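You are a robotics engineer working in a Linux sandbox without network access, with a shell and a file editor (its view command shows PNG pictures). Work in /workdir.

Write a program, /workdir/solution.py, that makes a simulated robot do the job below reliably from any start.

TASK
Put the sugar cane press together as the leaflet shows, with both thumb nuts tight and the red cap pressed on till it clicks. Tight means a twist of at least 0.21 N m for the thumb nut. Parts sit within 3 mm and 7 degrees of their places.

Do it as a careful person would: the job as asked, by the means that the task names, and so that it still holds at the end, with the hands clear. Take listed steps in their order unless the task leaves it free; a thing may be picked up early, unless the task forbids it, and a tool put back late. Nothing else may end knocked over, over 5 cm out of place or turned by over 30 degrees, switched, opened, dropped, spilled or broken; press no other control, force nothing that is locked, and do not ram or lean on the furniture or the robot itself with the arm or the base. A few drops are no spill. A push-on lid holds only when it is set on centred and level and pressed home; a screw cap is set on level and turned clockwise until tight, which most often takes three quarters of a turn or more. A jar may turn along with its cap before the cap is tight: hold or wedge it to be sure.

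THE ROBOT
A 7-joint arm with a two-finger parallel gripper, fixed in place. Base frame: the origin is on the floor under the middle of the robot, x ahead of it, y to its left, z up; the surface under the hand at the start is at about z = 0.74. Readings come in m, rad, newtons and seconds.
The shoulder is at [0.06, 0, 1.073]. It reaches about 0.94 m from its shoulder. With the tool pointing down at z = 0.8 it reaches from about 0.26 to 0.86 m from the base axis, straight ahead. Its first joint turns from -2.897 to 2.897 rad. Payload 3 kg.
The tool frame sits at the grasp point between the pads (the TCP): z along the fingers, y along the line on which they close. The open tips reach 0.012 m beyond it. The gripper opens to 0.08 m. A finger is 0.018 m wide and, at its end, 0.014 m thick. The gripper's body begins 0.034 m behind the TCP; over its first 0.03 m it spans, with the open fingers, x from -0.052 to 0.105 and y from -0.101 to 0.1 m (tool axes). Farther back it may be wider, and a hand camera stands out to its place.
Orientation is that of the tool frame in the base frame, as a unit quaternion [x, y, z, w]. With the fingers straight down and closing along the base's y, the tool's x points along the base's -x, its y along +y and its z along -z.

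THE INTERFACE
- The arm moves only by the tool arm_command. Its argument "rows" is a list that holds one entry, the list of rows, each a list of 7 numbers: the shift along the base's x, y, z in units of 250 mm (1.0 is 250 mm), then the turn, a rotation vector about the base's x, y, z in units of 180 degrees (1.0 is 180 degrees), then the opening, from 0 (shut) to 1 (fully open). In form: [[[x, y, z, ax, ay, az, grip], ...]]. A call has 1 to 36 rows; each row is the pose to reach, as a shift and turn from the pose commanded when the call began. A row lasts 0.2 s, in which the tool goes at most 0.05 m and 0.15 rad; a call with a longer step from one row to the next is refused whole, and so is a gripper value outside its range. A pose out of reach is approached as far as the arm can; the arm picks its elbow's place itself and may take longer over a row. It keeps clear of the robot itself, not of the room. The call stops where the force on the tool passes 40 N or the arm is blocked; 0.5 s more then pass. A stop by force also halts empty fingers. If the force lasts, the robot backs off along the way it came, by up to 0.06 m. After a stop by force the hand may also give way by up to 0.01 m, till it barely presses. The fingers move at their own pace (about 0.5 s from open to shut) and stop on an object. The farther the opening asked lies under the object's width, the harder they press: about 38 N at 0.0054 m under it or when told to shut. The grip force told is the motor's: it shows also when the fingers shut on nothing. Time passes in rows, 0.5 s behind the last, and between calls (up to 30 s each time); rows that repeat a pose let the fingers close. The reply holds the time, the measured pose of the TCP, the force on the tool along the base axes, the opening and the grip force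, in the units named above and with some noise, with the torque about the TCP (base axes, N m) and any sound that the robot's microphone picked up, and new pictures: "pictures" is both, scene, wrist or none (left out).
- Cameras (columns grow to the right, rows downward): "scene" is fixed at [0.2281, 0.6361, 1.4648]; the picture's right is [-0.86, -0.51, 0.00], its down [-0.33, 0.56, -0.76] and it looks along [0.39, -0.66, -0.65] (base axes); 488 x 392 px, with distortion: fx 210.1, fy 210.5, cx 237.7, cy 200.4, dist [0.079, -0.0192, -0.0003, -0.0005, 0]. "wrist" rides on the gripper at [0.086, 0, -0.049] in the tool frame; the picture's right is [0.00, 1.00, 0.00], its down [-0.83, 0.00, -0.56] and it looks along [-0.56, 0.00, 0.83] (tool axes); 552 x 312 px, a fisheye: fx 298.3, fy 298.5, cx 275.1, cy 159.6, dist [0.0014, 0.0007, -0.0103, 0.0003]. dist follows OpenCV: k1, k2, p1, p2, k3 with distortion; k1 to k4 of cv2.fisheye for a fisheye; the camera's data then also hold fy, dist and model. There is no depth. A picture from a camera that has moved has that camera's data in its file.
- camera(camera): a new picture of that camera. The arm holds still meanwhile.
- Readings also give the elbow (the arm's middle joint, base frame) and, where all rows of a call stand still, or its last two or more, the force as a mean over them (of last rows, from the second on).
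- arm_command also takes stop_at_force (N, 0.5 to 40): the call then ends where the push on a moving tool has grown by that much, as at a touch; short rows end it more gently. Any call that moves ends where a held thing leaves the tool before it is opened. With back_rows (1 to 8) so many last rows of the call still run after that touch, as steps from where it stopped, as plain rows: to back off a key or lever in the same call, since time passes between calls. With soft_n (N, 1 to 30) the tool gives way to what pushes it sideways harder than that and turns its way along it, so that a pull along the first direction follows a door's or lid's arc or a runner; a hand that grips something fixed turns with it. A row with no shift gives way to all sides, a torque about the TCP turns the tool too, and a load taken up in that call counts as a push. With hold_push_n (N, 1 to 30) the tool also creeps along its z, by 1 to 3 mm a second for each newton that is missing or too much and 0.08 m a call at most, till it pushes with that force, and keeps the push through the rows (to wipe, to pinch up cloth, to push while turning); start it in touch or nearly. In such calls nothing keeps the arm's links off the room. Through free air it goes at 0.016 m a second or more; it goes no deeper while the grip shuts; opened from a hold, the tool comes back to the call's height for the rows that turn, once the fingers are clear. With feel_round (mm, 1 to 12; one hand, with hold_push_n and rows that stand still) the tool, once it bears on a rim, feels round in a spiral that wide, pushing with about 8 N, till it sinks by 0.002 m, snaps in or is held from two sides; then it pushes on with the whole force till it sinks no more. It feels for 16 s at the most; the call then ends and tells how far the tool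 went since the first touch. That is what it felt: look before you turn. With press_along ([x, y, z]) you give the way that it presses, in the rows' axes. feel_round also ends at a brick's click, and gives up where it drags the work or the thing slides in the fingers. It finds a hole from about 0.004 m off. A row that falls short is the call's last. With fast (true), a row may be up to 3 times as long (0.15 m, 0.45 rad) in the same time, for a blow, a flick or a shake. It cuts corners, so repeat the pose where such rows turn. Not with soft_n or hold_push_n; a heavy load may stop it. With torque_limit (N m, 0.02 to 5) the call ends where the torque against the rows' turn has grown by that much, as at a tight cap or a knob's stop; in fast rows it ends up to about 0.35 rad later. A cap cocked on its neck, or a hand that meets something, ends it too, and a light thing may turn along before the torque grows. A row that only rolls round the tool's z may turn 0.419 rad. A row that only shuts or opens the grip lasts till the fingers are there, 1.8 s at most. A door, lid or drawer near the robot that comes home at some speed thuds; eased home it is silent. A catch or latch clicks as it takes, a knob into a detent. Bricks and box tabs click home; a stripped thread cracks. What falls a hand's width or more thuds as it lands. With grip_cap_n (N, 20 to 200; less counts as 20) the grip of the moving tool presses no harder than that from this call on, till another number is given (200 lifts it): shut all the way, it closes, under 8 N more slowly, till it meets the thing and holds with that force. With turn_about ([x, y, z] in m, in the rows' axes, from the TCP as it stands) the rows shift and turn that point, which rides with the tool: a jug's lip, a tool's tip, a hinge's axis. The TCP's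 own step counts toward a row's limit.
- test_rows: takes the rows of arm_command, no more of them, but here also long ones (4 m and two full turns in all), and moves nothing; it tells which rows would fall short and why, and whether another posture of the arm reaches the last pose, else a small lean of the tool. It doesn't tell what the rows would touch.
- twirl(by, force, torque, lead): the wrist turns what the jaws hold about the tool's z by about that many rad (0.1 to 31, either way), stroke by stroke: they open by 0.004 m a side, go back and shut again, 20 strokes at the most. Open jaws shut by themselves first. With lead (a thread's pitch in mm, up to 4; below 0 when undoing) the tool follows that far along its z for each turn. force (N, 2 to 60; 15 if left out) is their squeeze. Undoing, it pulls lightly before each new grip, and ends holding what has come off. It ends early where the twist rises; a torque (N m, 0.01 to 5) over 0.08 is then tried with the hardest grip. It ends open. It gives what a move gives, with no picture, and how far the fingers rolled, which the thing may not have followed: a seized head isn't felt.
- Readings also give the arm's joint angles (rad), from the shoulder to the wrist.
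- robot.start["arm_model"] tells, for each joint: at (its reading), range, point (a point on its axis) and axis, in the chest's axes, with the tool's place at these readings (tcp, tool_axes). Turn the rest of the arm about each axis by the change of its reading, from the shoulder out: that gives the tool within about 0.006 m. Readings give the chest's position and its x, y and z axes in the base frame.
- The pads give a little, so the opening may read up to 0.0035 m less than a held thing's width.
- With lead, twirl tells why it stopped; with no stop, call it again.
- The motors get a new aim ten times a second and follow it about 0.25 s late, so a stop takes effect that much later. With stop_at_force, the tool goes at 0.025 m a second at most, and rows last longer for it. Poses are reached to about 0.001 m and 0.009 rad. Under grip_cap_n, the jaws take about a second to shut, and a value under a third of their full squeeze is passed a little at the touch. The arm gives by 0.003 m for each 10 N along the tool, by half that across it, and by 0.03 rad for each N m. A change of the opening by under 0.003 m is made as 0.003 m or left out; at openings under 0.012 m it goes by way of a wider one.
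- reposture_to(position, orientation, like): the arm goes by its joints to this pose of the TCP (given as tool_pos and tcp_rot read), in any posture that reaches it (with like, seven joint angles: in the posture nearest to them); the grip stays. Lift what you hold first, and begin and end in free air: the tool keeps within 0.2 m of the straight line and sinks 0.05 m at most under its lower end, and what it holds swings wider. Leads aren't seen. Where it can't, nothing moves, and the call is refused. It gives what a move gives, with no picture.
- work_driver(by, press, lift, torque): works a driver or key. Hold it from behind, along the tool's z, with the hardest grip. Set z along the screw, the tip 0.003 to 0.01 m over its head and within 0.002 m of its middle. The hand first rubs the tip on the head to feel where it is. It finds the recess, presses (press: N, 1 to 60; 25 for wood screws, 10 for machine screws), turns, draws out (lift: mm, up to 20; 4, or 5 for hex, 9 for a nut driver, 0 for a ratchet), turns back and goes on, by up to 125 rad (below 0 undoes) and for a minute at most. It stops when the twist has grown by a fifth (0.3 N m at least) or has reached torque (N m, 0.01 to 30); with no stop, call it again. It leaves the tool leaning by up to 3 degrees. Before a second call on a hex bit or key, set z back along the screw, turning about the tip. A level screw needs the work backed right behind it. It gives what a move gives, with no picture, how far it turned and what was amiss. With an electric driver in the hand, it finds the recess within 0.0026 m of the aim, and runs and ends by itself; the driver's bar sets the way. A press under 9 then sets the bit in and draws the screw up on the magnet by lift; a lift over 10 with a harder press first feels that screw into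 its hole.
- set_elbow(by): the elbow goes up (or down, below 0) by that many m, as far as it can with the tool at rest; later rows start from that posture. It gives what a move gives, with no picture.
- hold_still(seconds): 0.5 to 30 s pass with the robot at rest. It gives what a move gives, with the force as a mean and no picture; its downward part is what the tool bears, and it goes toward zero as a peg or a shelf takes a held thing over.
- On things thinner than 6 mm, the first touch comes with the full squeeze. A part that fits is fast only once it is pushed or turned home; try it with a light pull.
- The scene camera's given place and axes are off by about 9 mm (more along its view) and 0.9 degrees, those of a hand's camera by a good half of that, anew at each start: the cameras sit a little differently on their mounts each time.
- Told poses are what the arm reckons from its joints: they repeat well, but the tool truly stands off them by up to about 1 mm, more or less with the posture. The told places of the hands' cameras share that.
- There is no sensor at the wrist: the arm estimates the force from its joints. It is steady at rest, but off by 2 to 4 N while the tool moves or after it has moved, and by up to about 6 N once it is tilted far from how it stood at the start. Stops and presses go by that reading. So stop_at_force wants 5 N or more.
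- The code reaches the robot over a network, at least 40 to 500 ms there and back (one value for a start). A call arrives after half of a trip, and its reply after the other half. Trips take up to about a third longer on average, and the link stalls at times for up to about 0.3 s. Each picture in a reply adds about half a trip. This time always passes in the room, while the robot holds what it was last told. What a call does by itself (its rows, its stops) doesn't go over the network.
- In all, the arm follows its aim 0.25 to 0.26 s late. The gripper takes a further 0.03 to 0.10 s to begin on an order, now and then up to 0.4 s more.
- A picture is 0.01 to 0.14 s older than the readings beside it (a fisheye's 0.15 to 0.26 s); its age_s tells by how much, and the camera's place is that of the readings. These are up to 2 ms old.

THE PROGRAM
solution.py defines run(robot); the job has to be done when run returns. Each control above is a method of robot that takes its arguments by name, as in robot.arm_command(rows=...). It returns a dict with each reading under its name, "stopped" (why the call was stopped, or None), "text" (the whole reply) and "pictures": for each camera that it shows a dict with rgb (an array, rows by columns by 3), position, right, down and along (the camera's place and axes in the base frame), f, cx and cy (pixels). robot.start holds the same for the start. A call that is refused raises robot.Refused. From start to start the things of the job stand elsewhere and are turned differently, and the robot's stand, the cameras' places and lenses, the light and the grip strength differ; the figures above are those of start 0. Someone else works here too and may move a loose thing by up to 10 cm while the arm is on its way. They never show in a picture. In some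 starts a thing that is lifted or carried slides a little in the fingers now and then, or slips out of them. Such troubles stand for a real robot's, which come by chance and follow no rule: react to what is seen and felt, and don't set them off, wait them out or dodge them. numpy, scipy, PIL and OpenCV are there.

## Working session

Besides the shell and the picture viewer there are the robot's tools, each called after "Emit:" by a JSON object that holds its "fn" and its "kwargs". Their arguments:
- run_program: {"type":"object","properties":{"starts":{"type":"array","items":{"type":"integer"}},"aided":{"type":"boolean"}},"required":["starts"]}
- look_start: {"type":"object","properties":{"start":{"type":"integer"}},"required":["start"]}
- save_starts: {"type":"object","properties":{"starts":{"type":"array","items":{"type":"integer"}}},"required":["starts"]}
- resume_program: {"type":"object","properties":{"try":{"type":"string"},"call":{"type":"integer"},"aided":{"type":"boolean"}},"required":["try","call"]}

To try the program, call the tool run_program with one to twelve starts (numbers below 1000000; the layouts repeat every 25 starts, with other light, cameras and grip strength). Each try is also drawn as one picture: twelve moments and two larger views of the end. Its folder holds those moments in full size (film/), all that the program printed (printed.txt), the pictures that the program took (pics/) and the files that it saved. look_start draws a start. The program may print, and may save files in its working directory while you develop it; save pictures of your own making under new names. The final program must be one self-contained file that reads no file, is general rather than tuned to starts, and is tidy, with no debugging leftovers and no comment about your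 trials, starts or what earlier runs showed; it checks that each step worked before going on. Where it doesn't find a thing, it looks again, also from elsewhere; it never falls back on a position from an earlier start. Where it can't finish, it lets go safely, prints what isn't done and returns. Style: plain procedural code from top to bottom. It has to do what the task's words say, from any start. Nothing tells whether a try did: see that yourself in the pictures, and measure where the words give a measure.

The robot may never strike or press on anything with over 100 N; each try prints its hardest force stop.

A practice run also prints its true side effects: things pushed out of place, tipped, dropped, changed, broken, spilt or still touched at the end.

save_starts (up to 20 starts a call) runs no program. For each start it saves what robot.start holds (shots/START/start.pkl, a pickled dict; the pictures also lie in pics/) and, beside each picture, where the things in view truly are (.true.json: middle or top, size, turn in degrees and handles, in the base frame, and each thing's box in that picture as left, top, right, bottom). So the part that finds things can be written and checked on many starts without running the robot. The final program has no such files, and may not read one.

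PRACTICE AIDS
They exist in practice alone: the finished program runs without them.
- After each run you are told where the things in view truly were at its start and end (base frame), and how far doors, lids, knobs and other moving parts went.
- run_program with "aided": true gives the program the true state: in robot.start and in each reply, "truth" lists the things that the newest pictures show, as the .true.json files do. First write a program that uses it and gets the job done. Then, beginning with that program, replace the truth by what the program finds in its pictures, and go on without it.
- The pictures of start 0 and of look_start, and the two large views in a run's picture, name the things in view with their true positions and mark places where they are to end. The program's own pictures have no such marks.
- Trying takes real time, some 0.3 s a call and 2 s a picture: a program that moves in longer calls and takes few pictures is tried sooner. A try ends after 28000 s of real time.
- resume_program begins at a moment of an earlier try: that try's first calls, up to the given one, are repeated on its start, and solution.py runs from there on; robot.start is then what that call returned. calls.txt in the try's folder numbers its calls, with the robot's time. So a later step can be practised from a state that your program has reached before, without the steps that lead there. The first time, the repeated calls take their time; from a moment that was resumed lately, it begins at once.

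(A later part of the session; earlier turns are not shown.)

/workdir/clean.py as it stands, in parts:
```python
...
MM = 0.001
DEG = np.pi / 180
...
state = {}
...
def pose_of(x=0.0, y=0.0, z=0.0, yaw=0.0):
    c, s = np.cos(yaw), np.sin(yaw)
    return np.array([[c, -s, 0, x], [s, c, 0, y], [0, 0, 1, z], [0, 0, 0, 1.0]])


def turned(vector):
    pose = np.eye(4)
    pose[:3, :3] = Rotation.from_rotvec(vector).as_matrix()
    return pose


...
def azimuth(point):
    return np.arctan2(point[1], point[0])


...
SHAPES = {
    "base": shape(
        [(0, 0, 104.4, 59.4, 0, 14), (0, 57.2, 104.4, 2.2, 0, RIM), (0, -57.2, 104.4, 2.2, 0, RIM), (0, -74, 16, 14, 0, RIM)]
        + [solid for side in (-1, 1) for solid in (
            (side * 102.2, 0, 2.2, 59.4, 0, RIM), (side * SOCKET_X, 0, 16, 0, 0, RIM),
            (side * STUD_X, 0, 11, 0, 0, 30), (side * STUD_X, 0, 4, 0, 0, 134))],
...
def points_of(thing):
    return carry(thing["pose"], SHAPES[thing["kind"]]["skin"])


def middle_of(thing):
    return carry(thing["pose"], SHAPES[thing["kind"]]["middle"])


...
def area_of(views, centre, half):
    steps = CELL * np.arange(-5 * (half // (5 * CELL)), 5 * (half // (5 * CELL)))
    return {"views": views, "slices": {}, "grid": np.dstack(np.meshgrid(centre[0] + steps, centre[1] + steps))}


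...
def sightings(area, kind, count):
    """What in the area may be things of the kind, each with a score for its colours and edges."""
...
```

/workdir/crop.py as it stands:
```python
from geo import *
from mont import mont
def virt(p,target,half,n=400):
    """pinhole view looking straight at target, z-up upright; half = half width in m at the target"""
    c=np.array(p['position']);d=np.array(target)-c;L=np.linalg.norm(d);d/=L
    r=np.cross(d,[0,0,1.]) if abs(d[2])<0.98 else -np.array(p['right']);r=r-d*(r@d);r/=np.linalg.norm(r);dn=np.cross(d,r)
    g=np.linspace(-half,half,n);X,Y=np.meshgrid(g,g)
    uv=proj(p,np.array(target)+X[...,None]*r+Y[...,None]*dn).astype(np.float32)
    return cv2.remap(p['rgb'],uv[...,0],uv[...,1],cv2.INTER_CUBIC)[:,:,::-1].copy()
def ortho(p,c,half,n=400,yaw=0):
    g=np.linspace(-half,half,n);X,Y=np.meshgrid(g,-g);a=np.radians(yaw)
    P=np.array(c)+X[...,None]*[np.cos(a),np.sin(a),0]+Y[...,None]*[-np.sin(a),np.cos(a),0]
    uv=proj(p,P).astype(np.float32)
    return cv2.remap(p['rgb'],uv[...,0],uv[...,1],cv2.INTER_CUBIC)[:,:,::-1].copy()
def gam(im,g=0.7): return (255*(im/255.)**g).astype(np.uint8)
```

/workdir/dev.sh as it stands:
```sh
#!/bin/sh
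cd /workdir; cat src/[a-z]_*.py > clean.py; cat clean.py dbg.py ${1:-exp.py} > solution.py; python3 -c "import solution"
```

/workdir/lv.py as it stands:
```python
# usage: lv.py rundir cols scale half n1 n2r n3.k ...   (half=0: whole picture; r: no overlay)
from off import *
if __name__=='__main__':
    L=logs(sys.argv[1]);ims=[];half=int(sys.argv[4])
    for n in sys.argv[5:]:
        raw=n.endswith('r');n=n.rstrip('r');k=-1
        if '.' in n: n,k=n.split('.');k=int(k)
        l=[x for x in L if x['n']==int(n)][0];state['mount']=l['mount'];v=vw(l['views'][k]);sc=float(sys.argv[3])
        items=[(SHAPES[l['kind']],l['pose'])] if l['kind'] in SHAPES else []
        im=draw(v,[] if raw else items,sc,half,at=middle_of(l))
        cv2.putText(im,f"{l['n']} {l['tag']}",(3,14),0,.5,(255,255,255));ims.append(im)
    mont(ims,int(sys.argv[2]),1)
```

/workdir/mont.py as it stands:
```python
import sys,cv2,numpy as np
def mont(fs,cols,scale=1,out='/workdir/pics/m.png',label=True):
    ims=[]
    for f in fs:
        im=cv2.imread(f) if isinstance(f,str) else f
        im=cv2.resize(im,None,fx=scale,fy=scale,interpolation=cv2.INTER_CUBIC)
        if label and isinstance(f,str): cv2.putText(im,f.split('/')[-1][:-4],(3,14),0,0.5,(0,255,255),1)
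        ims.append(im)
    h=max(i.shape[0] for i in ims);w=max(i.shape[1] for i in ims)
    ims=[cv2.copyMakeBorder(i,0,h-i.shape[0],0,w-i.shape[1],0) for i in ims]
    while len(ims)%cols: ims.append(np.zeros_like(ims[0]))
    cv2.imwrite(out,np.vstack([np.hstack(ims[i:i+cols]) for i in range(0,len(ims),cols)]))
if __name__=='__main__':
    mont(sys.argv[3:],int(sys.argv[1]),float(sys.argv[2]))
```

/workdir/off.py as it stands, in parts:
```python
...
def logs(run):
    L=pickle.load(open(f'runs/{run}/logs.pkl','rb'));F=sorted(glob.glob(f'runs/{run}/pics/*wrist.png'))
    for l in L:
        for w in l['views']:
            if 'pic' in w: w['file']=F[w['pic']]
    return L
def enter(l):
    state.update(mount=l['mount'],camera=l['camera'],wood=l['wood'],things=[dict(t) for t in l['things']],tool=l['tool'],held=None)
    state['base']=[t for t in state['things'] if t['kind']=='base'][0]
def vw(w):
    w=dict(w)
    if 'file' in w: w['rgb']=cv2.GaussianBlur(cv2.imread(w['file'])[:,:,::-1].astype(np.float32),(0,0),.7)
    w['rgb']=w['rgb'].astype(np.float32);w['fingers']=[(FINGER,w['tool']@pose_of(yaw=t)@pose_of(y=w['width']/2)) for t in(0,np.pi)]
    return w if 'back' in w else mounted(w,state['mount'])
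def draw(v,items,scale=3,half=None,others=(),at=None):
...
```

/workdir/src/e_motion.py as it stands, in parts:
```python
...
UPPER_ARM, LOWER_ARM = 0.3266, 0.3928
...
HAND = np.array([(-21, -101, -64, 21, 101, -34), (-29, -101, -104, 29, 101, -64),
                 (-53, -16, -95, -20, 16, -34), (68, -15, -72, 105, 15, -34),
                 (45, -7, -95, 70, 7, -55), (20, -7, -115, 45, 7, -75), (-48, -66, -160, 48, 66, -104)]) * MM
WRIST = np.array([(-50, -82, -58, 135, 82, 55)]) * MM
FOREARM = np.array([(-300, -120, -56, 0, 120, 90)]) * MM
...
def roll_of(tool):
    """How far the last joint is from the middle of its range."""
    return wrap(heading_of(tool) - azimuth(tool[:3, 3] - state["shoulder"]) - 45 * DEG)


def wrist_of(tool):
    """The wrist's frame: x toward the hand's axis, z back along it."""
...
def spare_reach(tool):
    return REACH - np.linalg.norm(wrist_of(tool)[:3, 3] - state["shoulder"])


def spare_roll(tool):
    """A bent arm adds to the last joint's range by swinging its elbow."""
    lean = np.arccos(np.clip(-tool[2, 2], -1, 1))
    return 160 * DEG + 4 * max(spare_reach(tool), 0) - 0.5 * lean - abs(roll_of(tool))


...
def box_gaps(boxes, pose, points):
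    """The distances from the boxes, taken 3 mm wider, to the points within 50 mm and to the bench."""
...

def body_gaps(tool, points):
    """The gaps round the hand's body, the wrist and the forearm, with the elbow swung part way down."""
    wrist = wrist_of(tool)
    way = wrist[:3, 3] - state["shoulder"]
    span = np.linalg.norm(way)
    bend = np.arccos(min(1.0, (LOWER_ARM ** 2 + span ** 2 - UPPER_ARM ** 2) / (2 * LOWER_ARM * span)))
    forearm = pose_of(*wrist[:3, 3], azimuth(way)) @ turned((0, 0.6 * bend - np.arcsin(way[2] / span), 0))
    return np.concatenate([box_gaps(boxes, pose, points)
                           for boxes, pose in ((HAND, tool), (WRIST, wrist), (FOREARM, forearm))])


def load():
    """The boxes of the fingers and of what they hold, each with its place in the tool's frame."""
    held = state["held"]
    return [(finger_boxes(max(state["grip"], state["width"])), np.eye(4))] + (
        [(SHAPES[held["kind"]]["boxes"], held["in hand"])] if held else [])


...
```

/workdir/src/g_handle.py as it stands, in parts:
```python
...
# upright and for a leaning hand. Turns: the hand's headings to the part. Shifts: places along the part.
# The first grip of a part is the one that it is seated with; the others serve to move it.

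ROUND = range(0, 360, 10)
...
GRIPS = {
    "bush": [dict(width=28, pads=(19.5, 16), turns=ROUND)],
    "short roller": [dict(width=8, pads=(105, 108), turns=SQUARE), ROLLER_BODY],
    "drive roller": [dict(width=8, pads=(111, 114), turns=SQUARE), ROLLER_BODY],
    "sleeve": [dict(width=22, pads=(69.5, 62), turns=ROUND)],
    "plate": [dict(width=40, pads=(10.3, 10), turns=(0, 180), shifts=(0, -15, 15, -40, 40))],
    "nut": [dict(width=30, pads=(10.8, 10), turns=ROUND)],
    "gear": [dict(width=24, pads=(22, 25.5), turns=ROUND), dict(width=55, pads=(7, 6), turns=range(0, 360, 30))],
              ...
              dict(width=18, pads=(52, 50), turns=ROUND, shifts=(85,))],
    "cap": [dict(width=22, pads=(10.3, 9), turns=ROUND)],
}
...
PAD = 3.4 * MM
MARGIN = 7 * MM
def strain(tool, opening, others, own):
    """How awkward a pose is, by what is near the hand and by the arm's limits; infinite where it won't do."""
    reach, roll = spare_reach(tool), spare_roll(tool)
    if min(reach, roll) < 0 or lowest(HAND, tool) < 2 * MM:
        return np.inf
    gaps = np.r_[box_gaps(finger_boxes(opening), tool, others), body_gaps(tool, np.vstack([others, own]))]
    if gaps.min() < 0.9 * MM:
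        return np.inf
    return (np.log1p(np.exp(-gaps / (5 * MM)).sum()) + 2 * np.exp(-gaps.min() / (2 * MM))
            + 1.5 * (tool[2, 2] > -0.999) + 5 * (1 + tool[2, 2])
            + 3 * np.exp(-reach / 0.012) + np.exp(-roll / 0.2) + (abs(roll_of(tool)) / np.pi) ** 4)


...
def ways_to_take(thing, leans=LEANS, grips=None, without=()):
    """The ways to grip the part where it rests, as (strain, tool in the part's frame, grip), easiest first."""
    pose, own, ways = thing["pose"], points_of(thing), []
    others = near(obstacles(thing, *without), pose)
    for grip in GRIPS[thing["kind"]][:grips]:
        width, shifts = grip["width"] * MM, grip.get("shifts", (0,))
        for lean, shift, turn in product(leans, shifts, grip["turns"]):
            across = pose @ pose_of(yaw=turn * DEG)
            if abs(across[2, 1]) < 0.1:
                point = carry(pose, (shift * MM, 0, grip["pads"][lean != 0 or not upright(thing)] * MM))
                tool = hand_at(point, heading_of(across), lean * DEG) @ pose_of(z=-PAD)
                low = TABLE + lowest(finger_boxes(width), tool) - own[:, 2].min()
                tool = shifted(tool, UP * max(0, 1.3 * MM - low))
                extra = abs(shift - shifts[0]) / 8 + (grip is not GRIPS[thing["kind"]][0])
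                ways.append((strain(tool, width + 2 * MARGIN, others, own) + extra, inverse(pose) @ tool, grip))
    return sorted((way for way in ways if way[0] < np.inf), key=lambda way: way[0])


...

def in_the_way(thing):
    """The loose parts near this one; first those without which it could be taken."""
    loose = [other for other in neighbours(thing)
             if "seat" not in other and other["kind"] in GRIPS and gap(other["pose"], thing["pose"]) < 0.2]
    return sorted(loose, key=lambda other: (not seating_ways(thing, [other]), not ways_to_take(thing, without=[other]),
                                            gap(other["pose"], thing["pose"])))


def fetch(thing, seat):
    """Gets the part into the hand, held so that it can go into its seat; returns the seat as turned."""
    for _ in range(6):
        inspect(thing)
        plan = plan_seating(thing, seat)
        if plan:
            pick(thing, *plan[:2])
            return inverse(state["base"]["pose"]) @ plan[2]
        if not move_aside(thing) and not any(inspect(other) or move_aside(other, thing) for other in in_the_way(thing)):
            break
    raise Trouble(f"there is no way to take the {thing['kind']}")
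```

Emit:
{"fn": "run_program", "kwargs": {"starts": [4]}}

```text
start 4: the program ran to its end; ended at 13 s after 61 calls; force stops 0; side effects: none; picture: runs/023_start4/film.png
truly, at the start (base frame, m): cane press base middle [0.549, 0.076, 0.807], turned -115.0 degrees; brass bush middle [0.721, 0.065, 0.75], turned 95.0 degrees; short roller middle [0.787, 0.171, 0.798], turned -121.0 degrees; spacer sleeve middle [0.548, 0.28, 0.776], turned -155.0 degrees; gear wheel middle [0.646, -0.133, 0.752], turned -169.0 degrees; brass bush middle [0.773, 0.072, 0.75], turned 104.0 degrees; drive roller middle [0.478, 0.268, 0.811], turned 56.0 degrees; spacer sleeve middle [0.711, 0.404, 0.776], turned 24.0 degrees; gear wheel middle [0.739, -0.013, 0.752], turned 159.0 degrees; top plate middle [0.538, -0.251, 0.746], turned 67.0 degrees; crank middle [0.758, -0.223, 0.771], turned -152.0 degrees; thumb nut middle [0.733, -0.401, 0.747], turned 158.0 degrees; thumb nut middle [0.908, -0.218, 0.747], turned -74.0 degrees; spindle cap middle [0.748, -0.087, 0.748], turned 33.0 degrees
truly, at the end (base frame, m): cane press base middle [0.549, 0.076, 0.807], turned -115.0 degrees; brass bush middle [0.721, 0.065, 0.75], turned 95.0 degrees; short roller middle [0.787, 0.171, 0.798], turned -121.0 degrees; spacer sleeve middle [0.548, 0.28, 0.776], turned -155.0 degrees; gear wheel middle [0.646, -0.133, 0.752], turned -169.0 degrees; brass bush middle [0.773, 0.072, 0.75], turned 104.0 degrees; drive roller middle [0.478, 0.268, 0.811], turned 56.0 degrees; spacer sleeve middle [0.711, 0.404, 0.776], turned 24.0 degrees; gear wheel middle [0.739, -0.013, 0.752], turned 159.0 degrees; top plate middle [0.538, -0.251, 0.746], turned 67.0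 degrees; crank middle [0.758, -0.223, 0.771], turned -152.0 degrees; thumb nut middle [0.733, -0.401, 0.747], turned 158.0 degrees; thumb nut middle [0.908, -0.218, 0.747], turned -74.0 degrees; spindle cap middle [0.748, -0.087, 0.748], turned 33.0 degrees
) 205:NO(6,-26,3) 215:NO(1,-37,14)
0.85 0 185:ok(7,22,26) 195:ok(7,12,16) 205:ok(7,2,6) 215:ok(7,-8,-4) 225:ok(7,-18,-14)
0.85 -20 185:ok(63,24,25) 195:ok(61,14,12) 205:ok(58,3,0) 215:ok(53,-8,-11) 225:ok(46,-19,-6)
0.85 -35 185:ok(86,22,23) 195:ok(84,12,6) 205:ok(80,1,-8) 215:ok(74,-11,-7) 225:ok(65,-23,5)
0.85 -45 185:ok(91,18,19) 195:ok(90,8,-2) 205:ok(87,-2,-9) 215:ok(81,-14,4) 225:NO(71,-26,14)
0.85 -55 185:ok(87,12,11) 195:ok(88,3,-10) 205:ok(88,-7,7) 215:ok(83,-18,17) 225:NO(73,-31,25)
0.6 0 185:ok(252,78,26) 195:ok(252,68,16) 205:ok(252,58,6) 215:ok(252,48,-4) 225:ok(252,38,-14)
0.6 -20 185:ok(302,79,24) 195:ok(300,69,11) 205:ok(297,58,-2) 215:ok(293,47,-14) 225:ok(287,36,-2)
0.6 -35 185:ok(316,75,21) 195:ok(315,65,1) 205:ok(313,54,-13) 215:ok(308,43,1) 225:ok(300,31,12)
0.6 -45 185:ok(313,69,14) 195:ok(314,59,-13) 205:ok(313,49,3) 215:ok(310,38,15) 225:ok(301,27,24)
0.6 -55 185:NO(300,61,-12) 195:ok(304,52,15) 205:ok(308,43,26) 215:ok(306,33,32) 225:ok(298,21,37)
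END 5 cpu 1
```

```bash
cd /workdir && grep -v '^$' runs/023_start4/printed.txt | head -5
```

```text
0.91 0
0.91 -20
0.91 -35 185:ok(2,3,23) 195:ok(0,-7,7)
0.91 -45 185:ok(9,-1,20) 195:ok(7,-11,-0) 205:ok(4,-22,-11) 215:NO(-2,-33,1)
0.91 -55 185:ok(6,-6,14) 195:ok(7,-16,-14) 205:NO(6,-26,3) 215:NO(1,-37,14)
```

```bash
cd /workdir && python3 - <<'E'
p='src/e_motion.py';s=open(p).read()
s=s.replace("return 160 * DEG + 4 * max(spare_reach(tool), 0) - 0.5 * lean - abs(roll_of(tool))","return 173 * DEG + 2 * max(spare_reach(tool), 0) - 0.3 * lean - abs(roll_of(tool))")
a=s.index('def body_gaps');b=s.index('def load()')
s=s[:a]+'''def forearm_of(tool, share):
    """The forearm's frame at the wrist, x along it, with the elbow raised by that share of what it can."""
    wrist = wrist_of(tool)[:3, 3]
    way = wrist - state["shoulder"]
    span = np.linalg.norm(way)
    bend = np.arccos(min(1.0, (LOWER_ARM ** 2 + span ** 2 - UPPER_ARM ** 2) / (2 * LOWER_ARM * span)))
    return pose_of(*wrist, azimuth(way)) @ turned((0, share * bend - np.arcsin(way[2] / span), 0))


def body_gaps(tool, points):
    """The gaps round the hand's body, the wrist and the forearm."""
    return np.concatenate([box_gaps(boxes, pose, points) for boxes, pose in
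                           ((HAND, tool), (WRIST, wrist_of(tool)), (FOREARM, forearm_of(tool, 0.6)))])


'''+s[b:]
open(p,'w').write(s)
p='src/g_handle.py';s=open(p).read()
s=s.replace('''            + 3 * np.exp(-reach / 0.012)''','''            + 8 * max(0, forearm_of(tool, 1)[:3, 2] @ tool[:3, 2]) + 3 * np.exp(-reach / 0.012)
           ''')
s=s.replace('''"bush": [dict(width=28, pads=(19.5, 16), turns=ROUND)],''','''"bush": [dict(width=28, pads=(19.5, 16), turns=ROUND), dict(width=28, pads=(17, 17), turns=ROUND, back=8)],''')
s=s.replace('''"nut": [dict(width=30, pads=(10.8, 10), turns=ROUND)],''','''"nut": [dict(width=30, pads=(10.8, 10), turns=ROUND), dict(width=30, pads=(10, 10), turns=ROUND, back=5)],''')
s=s.replace('''"cap": [dict(width=22, pads=(10.3, 9), turns=ROUND)],''','''"cap": [dict(width=22, pads=(10.3, 9), turns=ROUND), dict(width=22, pads=(10, 10), turns=ROUND, back=5)],''')
s=s.replace('lean * DEG) @ pose_of(z=-PAD)\n                low','lean * DEG) @ pose_of(z=-PAD - grip.get("back", 0) * MM)\n                low')
s=s.replace('''# The first grip of a part''','''# Back: how far the hand stays back. The first grip of a part''')
a=s.index('def in_the_way');b=s.index('def fetch')
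s=s[:a]+'''def in_the_way(thing):
    """The loose parts that hinder the easiest grip which this one would offer without them."""
    loose = [other for other in state["things"] if other is not thing and "seat" not in other and other["kind"] in GRIPS]
    for _, hand, grip in ways_to_take(thing, without=loose)[:1]:
        opening, nothing = grip["width"] * MM + 2 * MARGIN, np.zeros((0, 3))
        return [other for other in loose if strain(thing["pose"] @ hand, opening, points_of(other), nothing) == np.inf]
    return []


'''+s[b:]
open(p,'w').write(s)
E
./dev.sh; export OMP_NUM_THREADS=1; time python3 t5.py
```

```text
L0 25s short roller r0.81 move w44 -10>-10 s5.7; short roller direct 45>-45 s2.6; crank r0.81 move w18 0>0 s1.9
L1 30s [bush] drive roller r0.78 move w8 0>0 s3.2; bush r0.85 move w28 -10>-10 s3.1
L4 19s [nut] crank r0.82 move w18 0>0 s1.4; nut r0.93 move w30 35>35 s8.1
L5 33s bush r0.54 move w28 -25>-25 s4.1; sleeve r0.95 move w22 -40>-40 s4.8; gear r0.88 move w24 -25>-25 s2.8; crank r0.77 move w18 0>0 s1.4
L8 22s bush r0.86 move w28 10>10 s4.1; drive roller direct -10>-10 s4.1; sleeve r0.95 move w22 -45>-45 s6.1; crank r0.86 move w18 -10>-10 s3.3
L10 10s crank r0.87 move w24 -25>-25 s4.8
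L12 30s bush r0.93 move w28 30>30 s8.9; sleeve r0.90 move w22 -25>-25 s2.8; nut r0.77 move w30 0>0 s4.8
L14 28s bush r0.93 move w28 30>30 s9.0; sleeve r0.89 move w22 -20>-20 s2.6; nut r0.74 move w30 -10>-10 s3.6; crank r0.87 move w24 -20>-20 s3.9
L16 22s short roller direct 35>35 s3.7; cap r0.73 move w22 -15>-15 s4.4
L21 9s short roller direct -40>-40 s3.9; drive roller direct -25>-25 s4.2
L22 15s nut r0.85 move w30 -10>-10 s3.5; nut r0.92 move w30 30>30 s5.4
L24 11s drive roller direct 35>-55 s9.0; cap r0.91 move w22 -25>-25 s9.3
real	2m9.845s
user	3m54.279s
sys	0m4.382s
```

```bash
cd /workdir && cat > lg.sh <<'E'
#!/bin/sh
# lg.sh run [pattern]: brief log
grep -v '^$' runs/$1/printed.txt | grep -Ev "${2:-^zzz}" | cut -c1-${3:-170}
E
chmod +x lg.sh; ./dev.sh
```

```text
(no output)
```

Emit:
{"fn": "run_program", "kwargs": {"starts": [6,24]}}

```text
start 6: the program ran to its end; ended at 554 s after 264 calls; force stops 0; side effects: none; picture: runs/024_start6/film.png
truly, at the start (base frame, m): cane press base middle [0.644, 0.077, 0.807], turned -86.0 degrees; brass bush middle [0.551, 0.383, 0.75], turned 76.0 degrees; short roller middle [0.772, 0.176, 0.798], turned -22.0 degrees; spacer sleeve middle [0.611, 0.535, 0.776], turned -7.0 degrees; gear wheel middle [0.802, -0.216, 0.752], turned -27.0 degrees; brass bush middle [0.461, 0.013, 0.75], turned -24.0 degrees; drive roller middle [0.486, 0.07, 0.811], turned -93.0 degrees; spacer sleeve middle [0.583, 0.306, 0.776], turned 155.0 degrees; gear wheel middle [0.466, -0.076, 0.752], turned -50.0 degrees; top plate middle [0.601, -0.197, 0.746], turned -89.0 degrees; crank middle [0.708, -0.131, 0.771], turned 81.0 degrees; thumb nut middle [0.786, -0.138, 0.747], turned -42.0 degrees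; thumb nut middle [0.69, -0.332, 0.747], turned -50.0 degrees; spindle cap middle [0.438, -0.182, 0.748], turned -66.0 degrees
truly, at the end (base frame, m): cane press base middle [0.644, 0.077, 0.807], turned -86.0 degrees; brass bush middle [0.66, 0.054, 0.767], turned 70.0 degrees; short roller middle [0.657, 0.102, 0.82], turned 4.0 degrees; spacer sleeve middle [0.663, -0.001, 0.806], turned -153.0 degrees; gear wheel middle [0.802, -0.216, 0.752], turned -27.0 degrees; drive roller middle [0.66, 0.054, 0.833], turned -72.0 degrees; spacer sleeve middle [0.653, 0.158, 0.806], turned 148.0 degrees; gear wheel middle [0.466, -0.076, 0.752], turned -50.0 degrees; top plate middle [0.659, 0.078, 0.848], turned -86.0 degrees; crank middle [0.708, -0.131, 0.771], turned 81.0 degrees; thumb nut middle [0.786, -0.138, 0.747], turned -42.0 degrees; thumb nut middle [0.69, -0.332, 0.747], turned -50.0 degrees; mug middle [0.94, -0.48, 0.787], turned -50.0 degrees; lime middle [0.97, -0.37, 0.763], turned -90.0 degrees
p 1.00 yaw 0
nut: the nut is not where it was
59 455 stock base cpu 2 missing [] nut 0.62 [ 689.8 -333.5    8.8] up 1.00 yaw 0
60 463 located nut 0.37 d [-0.5  0.4] 0
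  forget nut [ 689.8 -333.5    8.8] up 1.00 yaw 0
nut: the nut is not where it was
61 480 stock base cpu 1 missing [] nut 0.68 [ 689.6 -333.     8.8] up 1.00 yaw 0
62 487 located nut 0.43 d [-0.2  0.1] 0
63 491 located nut 0.37 d [-0.1  0.6] 0
  forget nut [ 689.5 -332.9    8.8] up 1.00 yaw 0
nut: the nut is not where it was
64 511 stock base cpu 2 missing [] nut 0.73 [ 689.7 -333.1    8.8] up 1.00 yaw 0
65 519 located nut 0.44 d [0.1 0.1] 0
66 523 located nut 0.39 d [-0.4  0.7] 0
  forget nut [ 689.8 -332.9    8.8] up 1.00 yaw 0
nut: the nut is not where it was
67 542 stock base cpu 2 missing [] nut 0.64 [ 690.1 -333.1    8.8] up 1.00 yaw 0
68 551 located nut 0.34 d [-0.5  0.5] 0
  forget nut [ 690.1 -333.1    8.8] up 1.00 yaw 0
nut: the nut is not where it was
Not done: nut, nut, gear, gear, crank, cap
END 554 cpu 106

start 24: the program ran to its end; ended at 623 s after 302 calls; force stops 0; side effects: cp roller1 is still touched; picture: runs/024_start24/film.png
truly, at the start (base frame, m): cane press base middle [0.672, 0.001, 0.807], turned -33.0 degrees; brass bush middle [0.578, 0.174, 0.75], turned -126.0 degrees; short roller middle [0.45, 0.244, 0.798], turned 138.0 degrees; spacer sleeve middle [0.493, 0.171, 0.776], turned 38.0 degrees; gear wheel middle [0.477, -0.226, 0.752], turned 49.0 degrees; brass bush middle [0.452, 0.377, 0.75], turned 101.0 degrees; drive roller middle [0.642, 0.204, 0.761], turned 99.0 degrees; spacer sleeve middle [0.437, 0.041, 0.776], turned 45.0 degrees; gear wheel middle [0.666, -0.332, 0.752], turned -49.0 degrees; top plate middle [0.575, -0.255, 0.746], turned -90.0 degrees; crank middle [0.739, -0.213, 0.771], turned 68.0 degrees; thumb nut middle [0.761, -0.363, 0.747], turned 144.0 degrees; thumb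 nut middle [0.69, -0.456, 0.747], turned 164.0 degrees; spindle cap middle [0.871, -0.248, 0.748], turned -63.0 degrees
truly, at the end (base frame, m): cane press base middle [0.672, 0.001, 0.807], turned -33.0 degrees; brass bush middle [0.7, -0.001, 0.767], turned -58.0 degrees; short roller middle [0.62, -0.011, 0.788], turned 105.0 degrees; spacer sleeve middle [0.493, 0.171, 0.776], turned 38.0 degrees; gear wheel middle [0.477, -0.226, 0.752], turned 49.0 degrees; brass bush middle [0.661, 0.028, 0.777], turned -38.0 degrees; drive roller middle [0.602, 0.27, 0.864], turned -28.0 degrees; spacer sleeve middle [0.437, 0.041, 0.776], turned 45.0 degrees; gear wheel middle [0.666, -0.332, 0.752], turned -49.0 degrees; top plate middle [0.575, -0.255, 0.746], turned -90.0 degrees; crank middle [0.739, -0.213, 0.771], turned 68.0 degrees; thumb nut middle [0.761, -0.363, 0.747], turned 144.0 degrees; thumb nut middle [0.69, -0.456, 0.747], turned 164.0 degrees; spindle cap middle [0.871, -0.248, 0.748], turned -63.0 degrees; roller holder middle [0.762, 0.239, 0.753], turned -80.0 degrees; cane press leaflet middle [0.942, 0.049, 0.873], turned -91.0 degrees
the shoulder); short by 0.014 m and 0.017 rad)
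  * 618 out of reach, approached as far as the arm can row 2 (row 2: joint 5, 6 at its end (1 is at the shoulder); short by 0.017 m and 0.035 rad)
drive roller: a move fell short (None)
  * 619 out of reach, approached as far as the arm can row 3 (row 3: joint 5, 6 at its end (1 is at the shoulder); short by 0.015 m and 0.017 rad)
  * 620 out of reach, approached as far as the arm can row 2 (row 2: joint 5, 6 at its end (1 is at the shoulder); short by 0.022 m and 0.035 rad)
drive roller: a move fell short (None)
  * 622 out of reach, approached as far as the arm can row 3 (row 3: joint 5, 6 at its end (1 is at the shoulder); short by 0.015 m and 0.017 rad)
  * 623 out of reach, approached as far as the arm can row 2 (row 2: joint 5, 6 at its end (1 is at the shoulder); short by 0.024 m and 0.035 rad)
while letting go: a move fell short (None)
Not done: drive roller, sleeve, sleeve, plate, nut, nut, gear, gear, crank, cap
END 623 cpu 113
```

```bash
cd /workdir; ./lg.sh 024_start6 'twirl|base base 0.[5-9]'
```

```text
1 70 stock base cpu 55 missing [] leaflet 0.79; holder 0.73; drive roller 0.55; short roller 0.62; plate 0.71; crank 0.56; gear 0.73; gear 0.54; sleeve 0.70; sleeve 0.63;
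2 105 located bush 0.41 d [ 0.4 -0.2] 0
  forget bush [461.5  12.3  12.5] up 1.00 yaw 0
bush: the bush is not where it was
4 121 stock base cpu 1 missing [] bush 0.65 [462.   12.1  12.5] up 1.00 yaw 0
5 128 located bush 0.37 d [0.1 0.1] 0
  forget bush [462.   12.1  12.5] up 1.00 yaw 0
bush: the bush is not where it was
7 145 stock base cpu 1 missing [] bush 0.62 [461.9  11.9  12.5] up 1.00 yaw 0
8 153 located bush 0.42 d [0.5 0.1] 0
9 165 located bush 0.22 d [0. 0.] 0
  forget bush [462.4  12.   12.5] up 1.00 yaw 0
bush: the bush is not where it was
11 185 stock base cpu 1 missing [] bush 0.58 [498.8 -25.6  12.5] up 1.00 yaw 0
12 193 located bush 0.53 d [0.1 0.2] 0
13 198 located bush 0.59 d [-0.3  0.5] 0
14 205 gripped bush w 27.1 lean 0 0.78 F 26 at [-0.2  0.2 23.3]
15 210 held bush 0.74 d [-0.3  0.   0.2] rot [ 0.  -0.4 -0. ]  
17 214 down bush True from [-24.2  -0.2  31.4] to [-24.2   0.9  16.4] lean 0
18 221 located bush 0.75 d [0.3 0.3] 0
19 225 located bush 0.79 d [-0.2 -0.2] 0
20 231 gripped bush w 27.1 lean -0 0.73 F 26 at [-0.3 -0.  22.5]
21 238 held bush 0.70 d [-0.   0.1 -0.1] rot [ 0.  -0.4 -0. ]  
22 238 base base 0.47 d [0.3 0.5] 0.08
23 240 down bush True from [24.1  0.5 31. ] to [23.6  0.6 16.9] lean -0
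24 247 located short roller 0.47 d [ 0.2 -0. ] -30
25 251 located short roller 0.54 d [-0.7 -0. ] 27
26 261 gripped short roller w 7.9 lean 0 0.70 F 26 at [ -0.3   0.3 108.5]
27 266 held short roller 0.71 d [ 0.2 -0.  -0.1] rot [-0.  -0.4 -0. ]  
29 271 down short roller True from [-24.3  -0.3  42.5] to [-23.9   0.6  22.1] lean -0
30 278 located drive roller 0.57 d [ 0.5 -0.2] -2
31 283 located drive roller 0.49 d [-0.9  0.1] 3
32 293 gripped drive roller w 8.3 lean -0 0.55 F 26 at [  0.4   0.5 114.7]
33 297 held drive roller 0.48 d [ 0.4 -0.1 -0.6] rot [-0.   0.4 -0. ]  
35 302 down drive roller True from [24.1 -0.3 42.3] to [24.  -0.1 21.5] lean -0
36 308 located sleeve 0.66 d [0.1 0.3] 0
37 312 located sleeve 0.72 d [-0.4  0. ] 0
38 320 gripped sleeve w 21.5 lean -0 0.69 F 26 at [ 0.2  0.2 72.9]
39 325 held sleeve 0.82 d [ 0.2 -0.  -0.1] rot [-0.   0.1 -0. ]  
41 332 down sleeve True from [-79.9   0.3 138.8] to [-79.9  -0.2  29.7] lean -0
42 338 located sleeve 0.66 d [ 0.2 -0.3] 0
43 342 located sleeve 0.71 d [-0.4  0. ] 0
44 350 gripped sleeve w 21.5 lean 0 0.75 F 26 at [-0.2  0.3 72.3]
45 361 held sleeve 0.69 d [ 0.  0. -0.] rot [0.  0.3 0. ]  
47 368 down sleeve True from [ 80.1  -0.3 138.6] to [79.2  0.2 30.6] lean 0
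48 378 located plate 0.59 d [-0.7 -0.5] 0
49 380 located plate 0.58 d [-0.2 -0. ] -0
50 389 gripped plate w 39.9 lean 0 0.55 F 26 at [15.3  0.4 14. ]
51 394 held plate 0.70 d [-0.3  0.   0.6] rot [-0.   0.2  0. ]  
52 394 base base 0.00 d [0. 0.] 0.00
53 397 held plate 0.71 d [-0.3  0.   0.5] rot [-0.   0.1  0. ]  
54 397 base base 0.47 d [ 0.1 -0.1] 0.04
55 404 down plate True from [  0.2   0.3 168.9] to [ -0.1  -0.  102.2] lean 0
56 414 located nut 0.41 d [0.3 0.4] 0
  forget nut [ 689.9 -332.6    8.8] up 1.00 yaw 0
nut: the nut is not where it was
57 430 stock base cpu 2 missing [] nut 0.66 [ 689.8 -332.9    8.8] up 1.00 yaw 0
58 438 located nut 0.42 d [-0.1  0.1] 0
  forget nut [ 689.8 -332.9    8.8] up 1.00 yaw 0
nut: the nut is not where it was
59 455 stock base cpu 2 missing [] nut 0.62 [ 689.8 -333.5    8.8] up 1.00 yaw 0
60 463 located nut 0.37 d [-0.5  0.4] 0
  forget nut [ 689.8 -333.5    8.8] up 1.00 yaw 0
nut: the nut is not where it was
61 480 stock base cpu 1 missing [] nut 0.68 [ 689.6 -333.     8.8] up 1.00 yaw 0
62 487 located nut 0.43 d [-0.2  0.1] 0
63 491 located nut 0.37 d [-0.1  0.6] 0
  forget nut [ 689.5 -332.9    8.8] up 1.00 yaw 0
nut: the nut is not where it was
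64 511 stock base cpu 2 missing [] nut 0.73 [ 689.7 -333.1    8.8] up 1.00 yaw 0
65 519 located nut 0.44 d [0.1 0.1] 0
66 523 located nut 0.39 d [-0.4  0.7] 0
  forget nut [ 689.8 -332.9    8.8] up 1.00 yaw 0
nut: the nut is not where it was
67 542 stock base cpu 2 missing [] nut 0.64 [ 690.1 -333.1    8.8] up 1.00 yaw 0
68 551 located nut 0.34 d [-0.5  0.5] 0
  forget nut [ 690.1 -333.1    8.8] up 1.00 yaw 0
nut: the nut is not where it was
Not done: nut, nut, gear, gear, crank, cap
END 554 cpu 106
```

```bash
cd /workdir && python3 lv.py 024_start6 5 4 110 2r 2 5r 9r 12 56r 56 63r 63 68; ./lg.sh 024_start24 'twirl|base base 0.[5-9]' 210 | head -70
```

```text
1 67 stock base cpu 52 missing ['drive roller'] leaflet 0.82; holder 0.73; short roller 0.50; plate 0.76; crank 0.54; gear 0.69; gear 0.63; sleeve 0.52; sleeve 0.50; bush 0.73; bush 0.64; nut 0.68; nut 0.67; ca
3 110 stock base cpu 1 missing ['drive roller']  DOUBT drive roller 0.21 0.14 [666.2 219.6  22.2] up 0.00 yaw 19; drive roller 0.12 0.07 [618.2 227.6  48.8] up 1.00 yaw 30
4 131 stock base cpu 2 missing ['drive roller']  DOUBT drive roller 0.37 0.37 [665.2 208.2  22.2] up 0.00 yaw 9; drive roller 0.09 0.08 [664.  201.3  48.8] up 1.00 yaw -3; drive roller 0.09 0.07 [687.2 204.9  4
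6 152 stock base cpu 0 missing ['drive roller'] 
8 223 stock base cpu 6 missing ['drive roller']  DOUBT drive roller 0.38 0.37 [670.6 209.2  22.2] up 0.00 yaw 9; drive roller 0.22 0.14 [665.6 190.   22.2] up 0.00 yaw 177; drive roller 0.12 0.09 [674.1 201.4  
9 246 stock base cpu 2 missing ['drive roller']  DOUBT drive roller 0.32 0.31 [670.4 209.2  22.2] up 0.00 yaw 9; drive roller 0.09 0.05 [699.  199.7  48.8] up 1.00 yaw 10; drive roller 0.07 0.04 [579.8 189.5  4
11 267 stock base cpu 0 missing ['drive roller']  DOUBT drive roller 0.08 0.07 [ 751.3 -174.7   48.8] up 1.00 yaw -12
12 274 located bush 0.72 d [0.4 0.3] 0
13 279 located bush 0.68 d [-0.6  0. ] 0
14 285 gripped bush w 27.3 lean -0 0.82 F 41 at [-0.7  0.1 22.5]
15 294 held bush 0.70 d [-0.2  0.   0. ] rot [ 0.  -0.4 -0. ]  
17 296 down bush True from [-24.1  -0.3  30.9] to [-23.2  -0.2  16.8] lean 0
18 303 located bush 0.47 d [ 0.9 -0.1] 0
19 309 located bush 0.53 d [-0.8  0.5] 0
bush: a move fell short (stopped in row 2: the force on the tool changed by as much as was asked; the commanded pose now lies on the row's line, as far along as the tool got)
21 336 stock base cpu 1 missing ['drive roller']  DOUBT drive roller 0.40 0.39 [679.2 207.3  22.2] up 0.00 yaw 5
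22 356 stock base cpu 2 missing ['drive roller']  DOUBT drive roller 0.39 0.38 [678.8 207.1  22.2] up 0.00 yaw 5; drive roller 0.10 0.08 [661.5 193.8  48.8] up 1.00 yaw 3; drive roller 0.06 0.04 [584.2 187.3  4
24 430 stock base cpu 6 missing ['drive roller']  DOUBT drive roller 0.42 0.40 [679.2 207.5  22.2] up 0.00 yaw 5; drive roller 0.22 0.14 [673.3 186.1  22.2] up 0.00 yaw 174; drive roller 0.14 0.10 [685.6 199.2 
25 454 stock base cpu 1 missing ['drive roller']  DOUBT drive roller 0.39 0.38 [678.7 207.1  22.2] up 0.00 yaw 4; drive roller 0.08 0.06 [660.1 198.2  48.8] up 1.00 yaw -10; drive roller 0.08 0.05 [654.7 222.4 
26 461 located bush 0.48 d [0.8 0.4] 0
27 468 located bush 0.55 d [-0.8  0.3] 0
bush: a move fell short (stopped in row 2: the force on the tool changed by as much as was asked; the commanded pose now lies on the row's line, as far along as the tool got)
29 494 stock base cpu 1 missing ['drive roller']  DOUBT drive roller 0.32 0.32 [684.7 205.9  22.2] up 0.00 yaw 3; drive roller 0.11 0.08 [698.4 191.3  48.8] up 1.00 yaw 1
30 514 stock base cpu 1 missing [] drive roller 0.53 [678.  206.1  22.2] up 0.00 yaw 1
31 522 located bush 0.58 d [ 0.4 -0. ] 0
32 525 located bush 0.56 d [0.1 0.6] 0
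33 531 gripped bush w 27.1 lean 0 0.77 F 41 at [-0.3 -0.  22.5]
34 537 held bush 0.78 d [-0.1  0.   0. ] rot [-0.  -0.5 -0. ]  
36 540 down bush True from [24.3 -0.4 31.2] to [24.1 -0.5 17. ] lean 0
37 548 located short roller 0.45 d [0.3 0.6] 5
38 551 located short roller 0.49 d [-0.3  0. ] 3
39 558 gripped short roller w 7.9 lean -0 0.70 F 41 at [  0.2   0.3 108.4]
40 566 held short roller 0.57 d [ 0.6  0.  -0.1] rot [ 0.  -1.5  0. ]  
42 569 down short roller True from [-24.    0.4  42.1] to [-23.7   0.6  22. ] lean -0
43 575 located drive roller 0.59 d [0.4 0.1] 0
44 582 located drive roller 0.53 d [-0.4 -0.3] -0
45 590 gripped drive roller w 7.9 lean 35 0.47 F 42 at [93.7  0.2 67.8]
46 597 held drive roller 0.42 d [-0.   0.  -0.3] rot [ 0.  -0.4  0. ]  
47 597 base base 0.00 d [0. 0.] 0.00
48 600 held drive roller 0.56 d [-0.1 -0.  -0.6] rot [ 0.  -0.4  0. ]  
49 600 base base 0.00 d [0. 0.] 0.00
drive roller: the base is not where it was
  * 609 out of reach, approached as far as the arm can row 15 (row 15: joint 5, 6 at its end (1 is at the shoulder); short by 0.005 m and 0.035 rad)
drive roller: a move fell short (None)
  * 610 out of reach, approached as far as the arm can row 3 (row 3: joint 5, 6 at its end (1 is at the shoulder); short by 0.016 m and 0.017 rad)
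  * 612 out of reach, approached as far as the arm can row 2 (row 2: joint 5, 6 at its end (1 is at the shoulder); short by 0.021 m and 0.035 rad)
drive roller: a move fell short (None)
  * 613 out of reach, approached as far as the arm can row 3 (row 3: joint 5, 6 at its end (1 is at the shoulder); short by 0.015 m and 0.017 rad)
  * 615 out of reach, approached as far as the arm can row 2 (row 2: joint 5, 6 at its end (1 is at the shoulder); short by 0.024 m and 0.035 rad)
drive roller: a move fell short (None)
  * 616 out of reach, approached as far as the arm can row 3 (row 3: joint 5, 6 at its end (1 is at the shoulder); short by 0.014 m and 0.017 rad)
  * 618 out of reach, approached as far as the arm can row 2 (row 2: joint 5, 6 at its end (1 is at the shoulder); short by 0.017 m and 0.035 rad)
drive roller: a move fell short (None)
  * 619 out of reach, approached as far as the arm can row 3 (row 3: joint 5, 6 at its end (1 is at the shoulder); short by 0.015 m and 0.017 rad)
  * 620 out of reach, approached as far as the arm can row 2 (row 2: joint 5, 6 at its end (1 is at the shoulder); short by 0.022 m and 0.035 rad)
drive roller: a move fell short (None)
  * 622 out of reach, approached as far as the arm can row 3 (row 3: joint 5, 6 at its end (1 is at the shoulder); short by 0.015 m and 0.017 rad)
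  * 623 out of reach, approached as far as the arm can row 2 (row 2: joint 5, 6 at its end (1 is at the shoulder); short by 0.024 m and 0.035 rad)
while letting go: a move fell short (None)
Not done: drive roller, sleeve, sleeve, plate, nut, nut, gear, gear, crank, cap
END 623 cpu 113
```

View /workdir/pics/m.png

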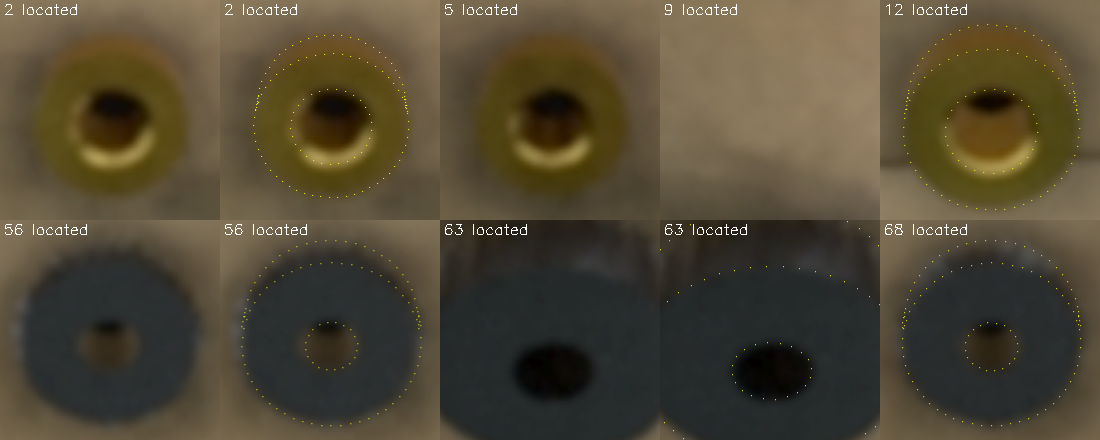

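```bash
cd /workdir && cat > t11.py <<'E'
from off import *
L=logs('024_start24');ims=[]
l=[x for x in L if x['n']==4][0];enter(l);V=[vw(w) for w in l['views']]
t=sightings(area_of(V,(.66,.2),.1),'drive roller',2)[0];print(t['agree'],t['pose'])
ims+=[draw(v,[(SHAPES[t['kind']],t['pose'])],2.2,160,at=middle_of(t)) for v in V]
for n in (43,44,45,46,48):
    l=[x for x in L if x['n']==n][0];enter(l);ims.append(draw(vw(l['views'][-1]),[(SHAPES[l['kind']],l['pose'])],1.3 if n>43 else 1.8,160,at=middle_of(l)))
mont(ims,4,1)
E
python3 t11.py
```

```text
0.3399748 [[ 0.   -0.16 -0.99  0.72]
 [ 0.    0.99 -0.16  0.22]
 [ 1.    0.    0.    0.76]
 [ 0.    0.    0.    1.  ]]
```

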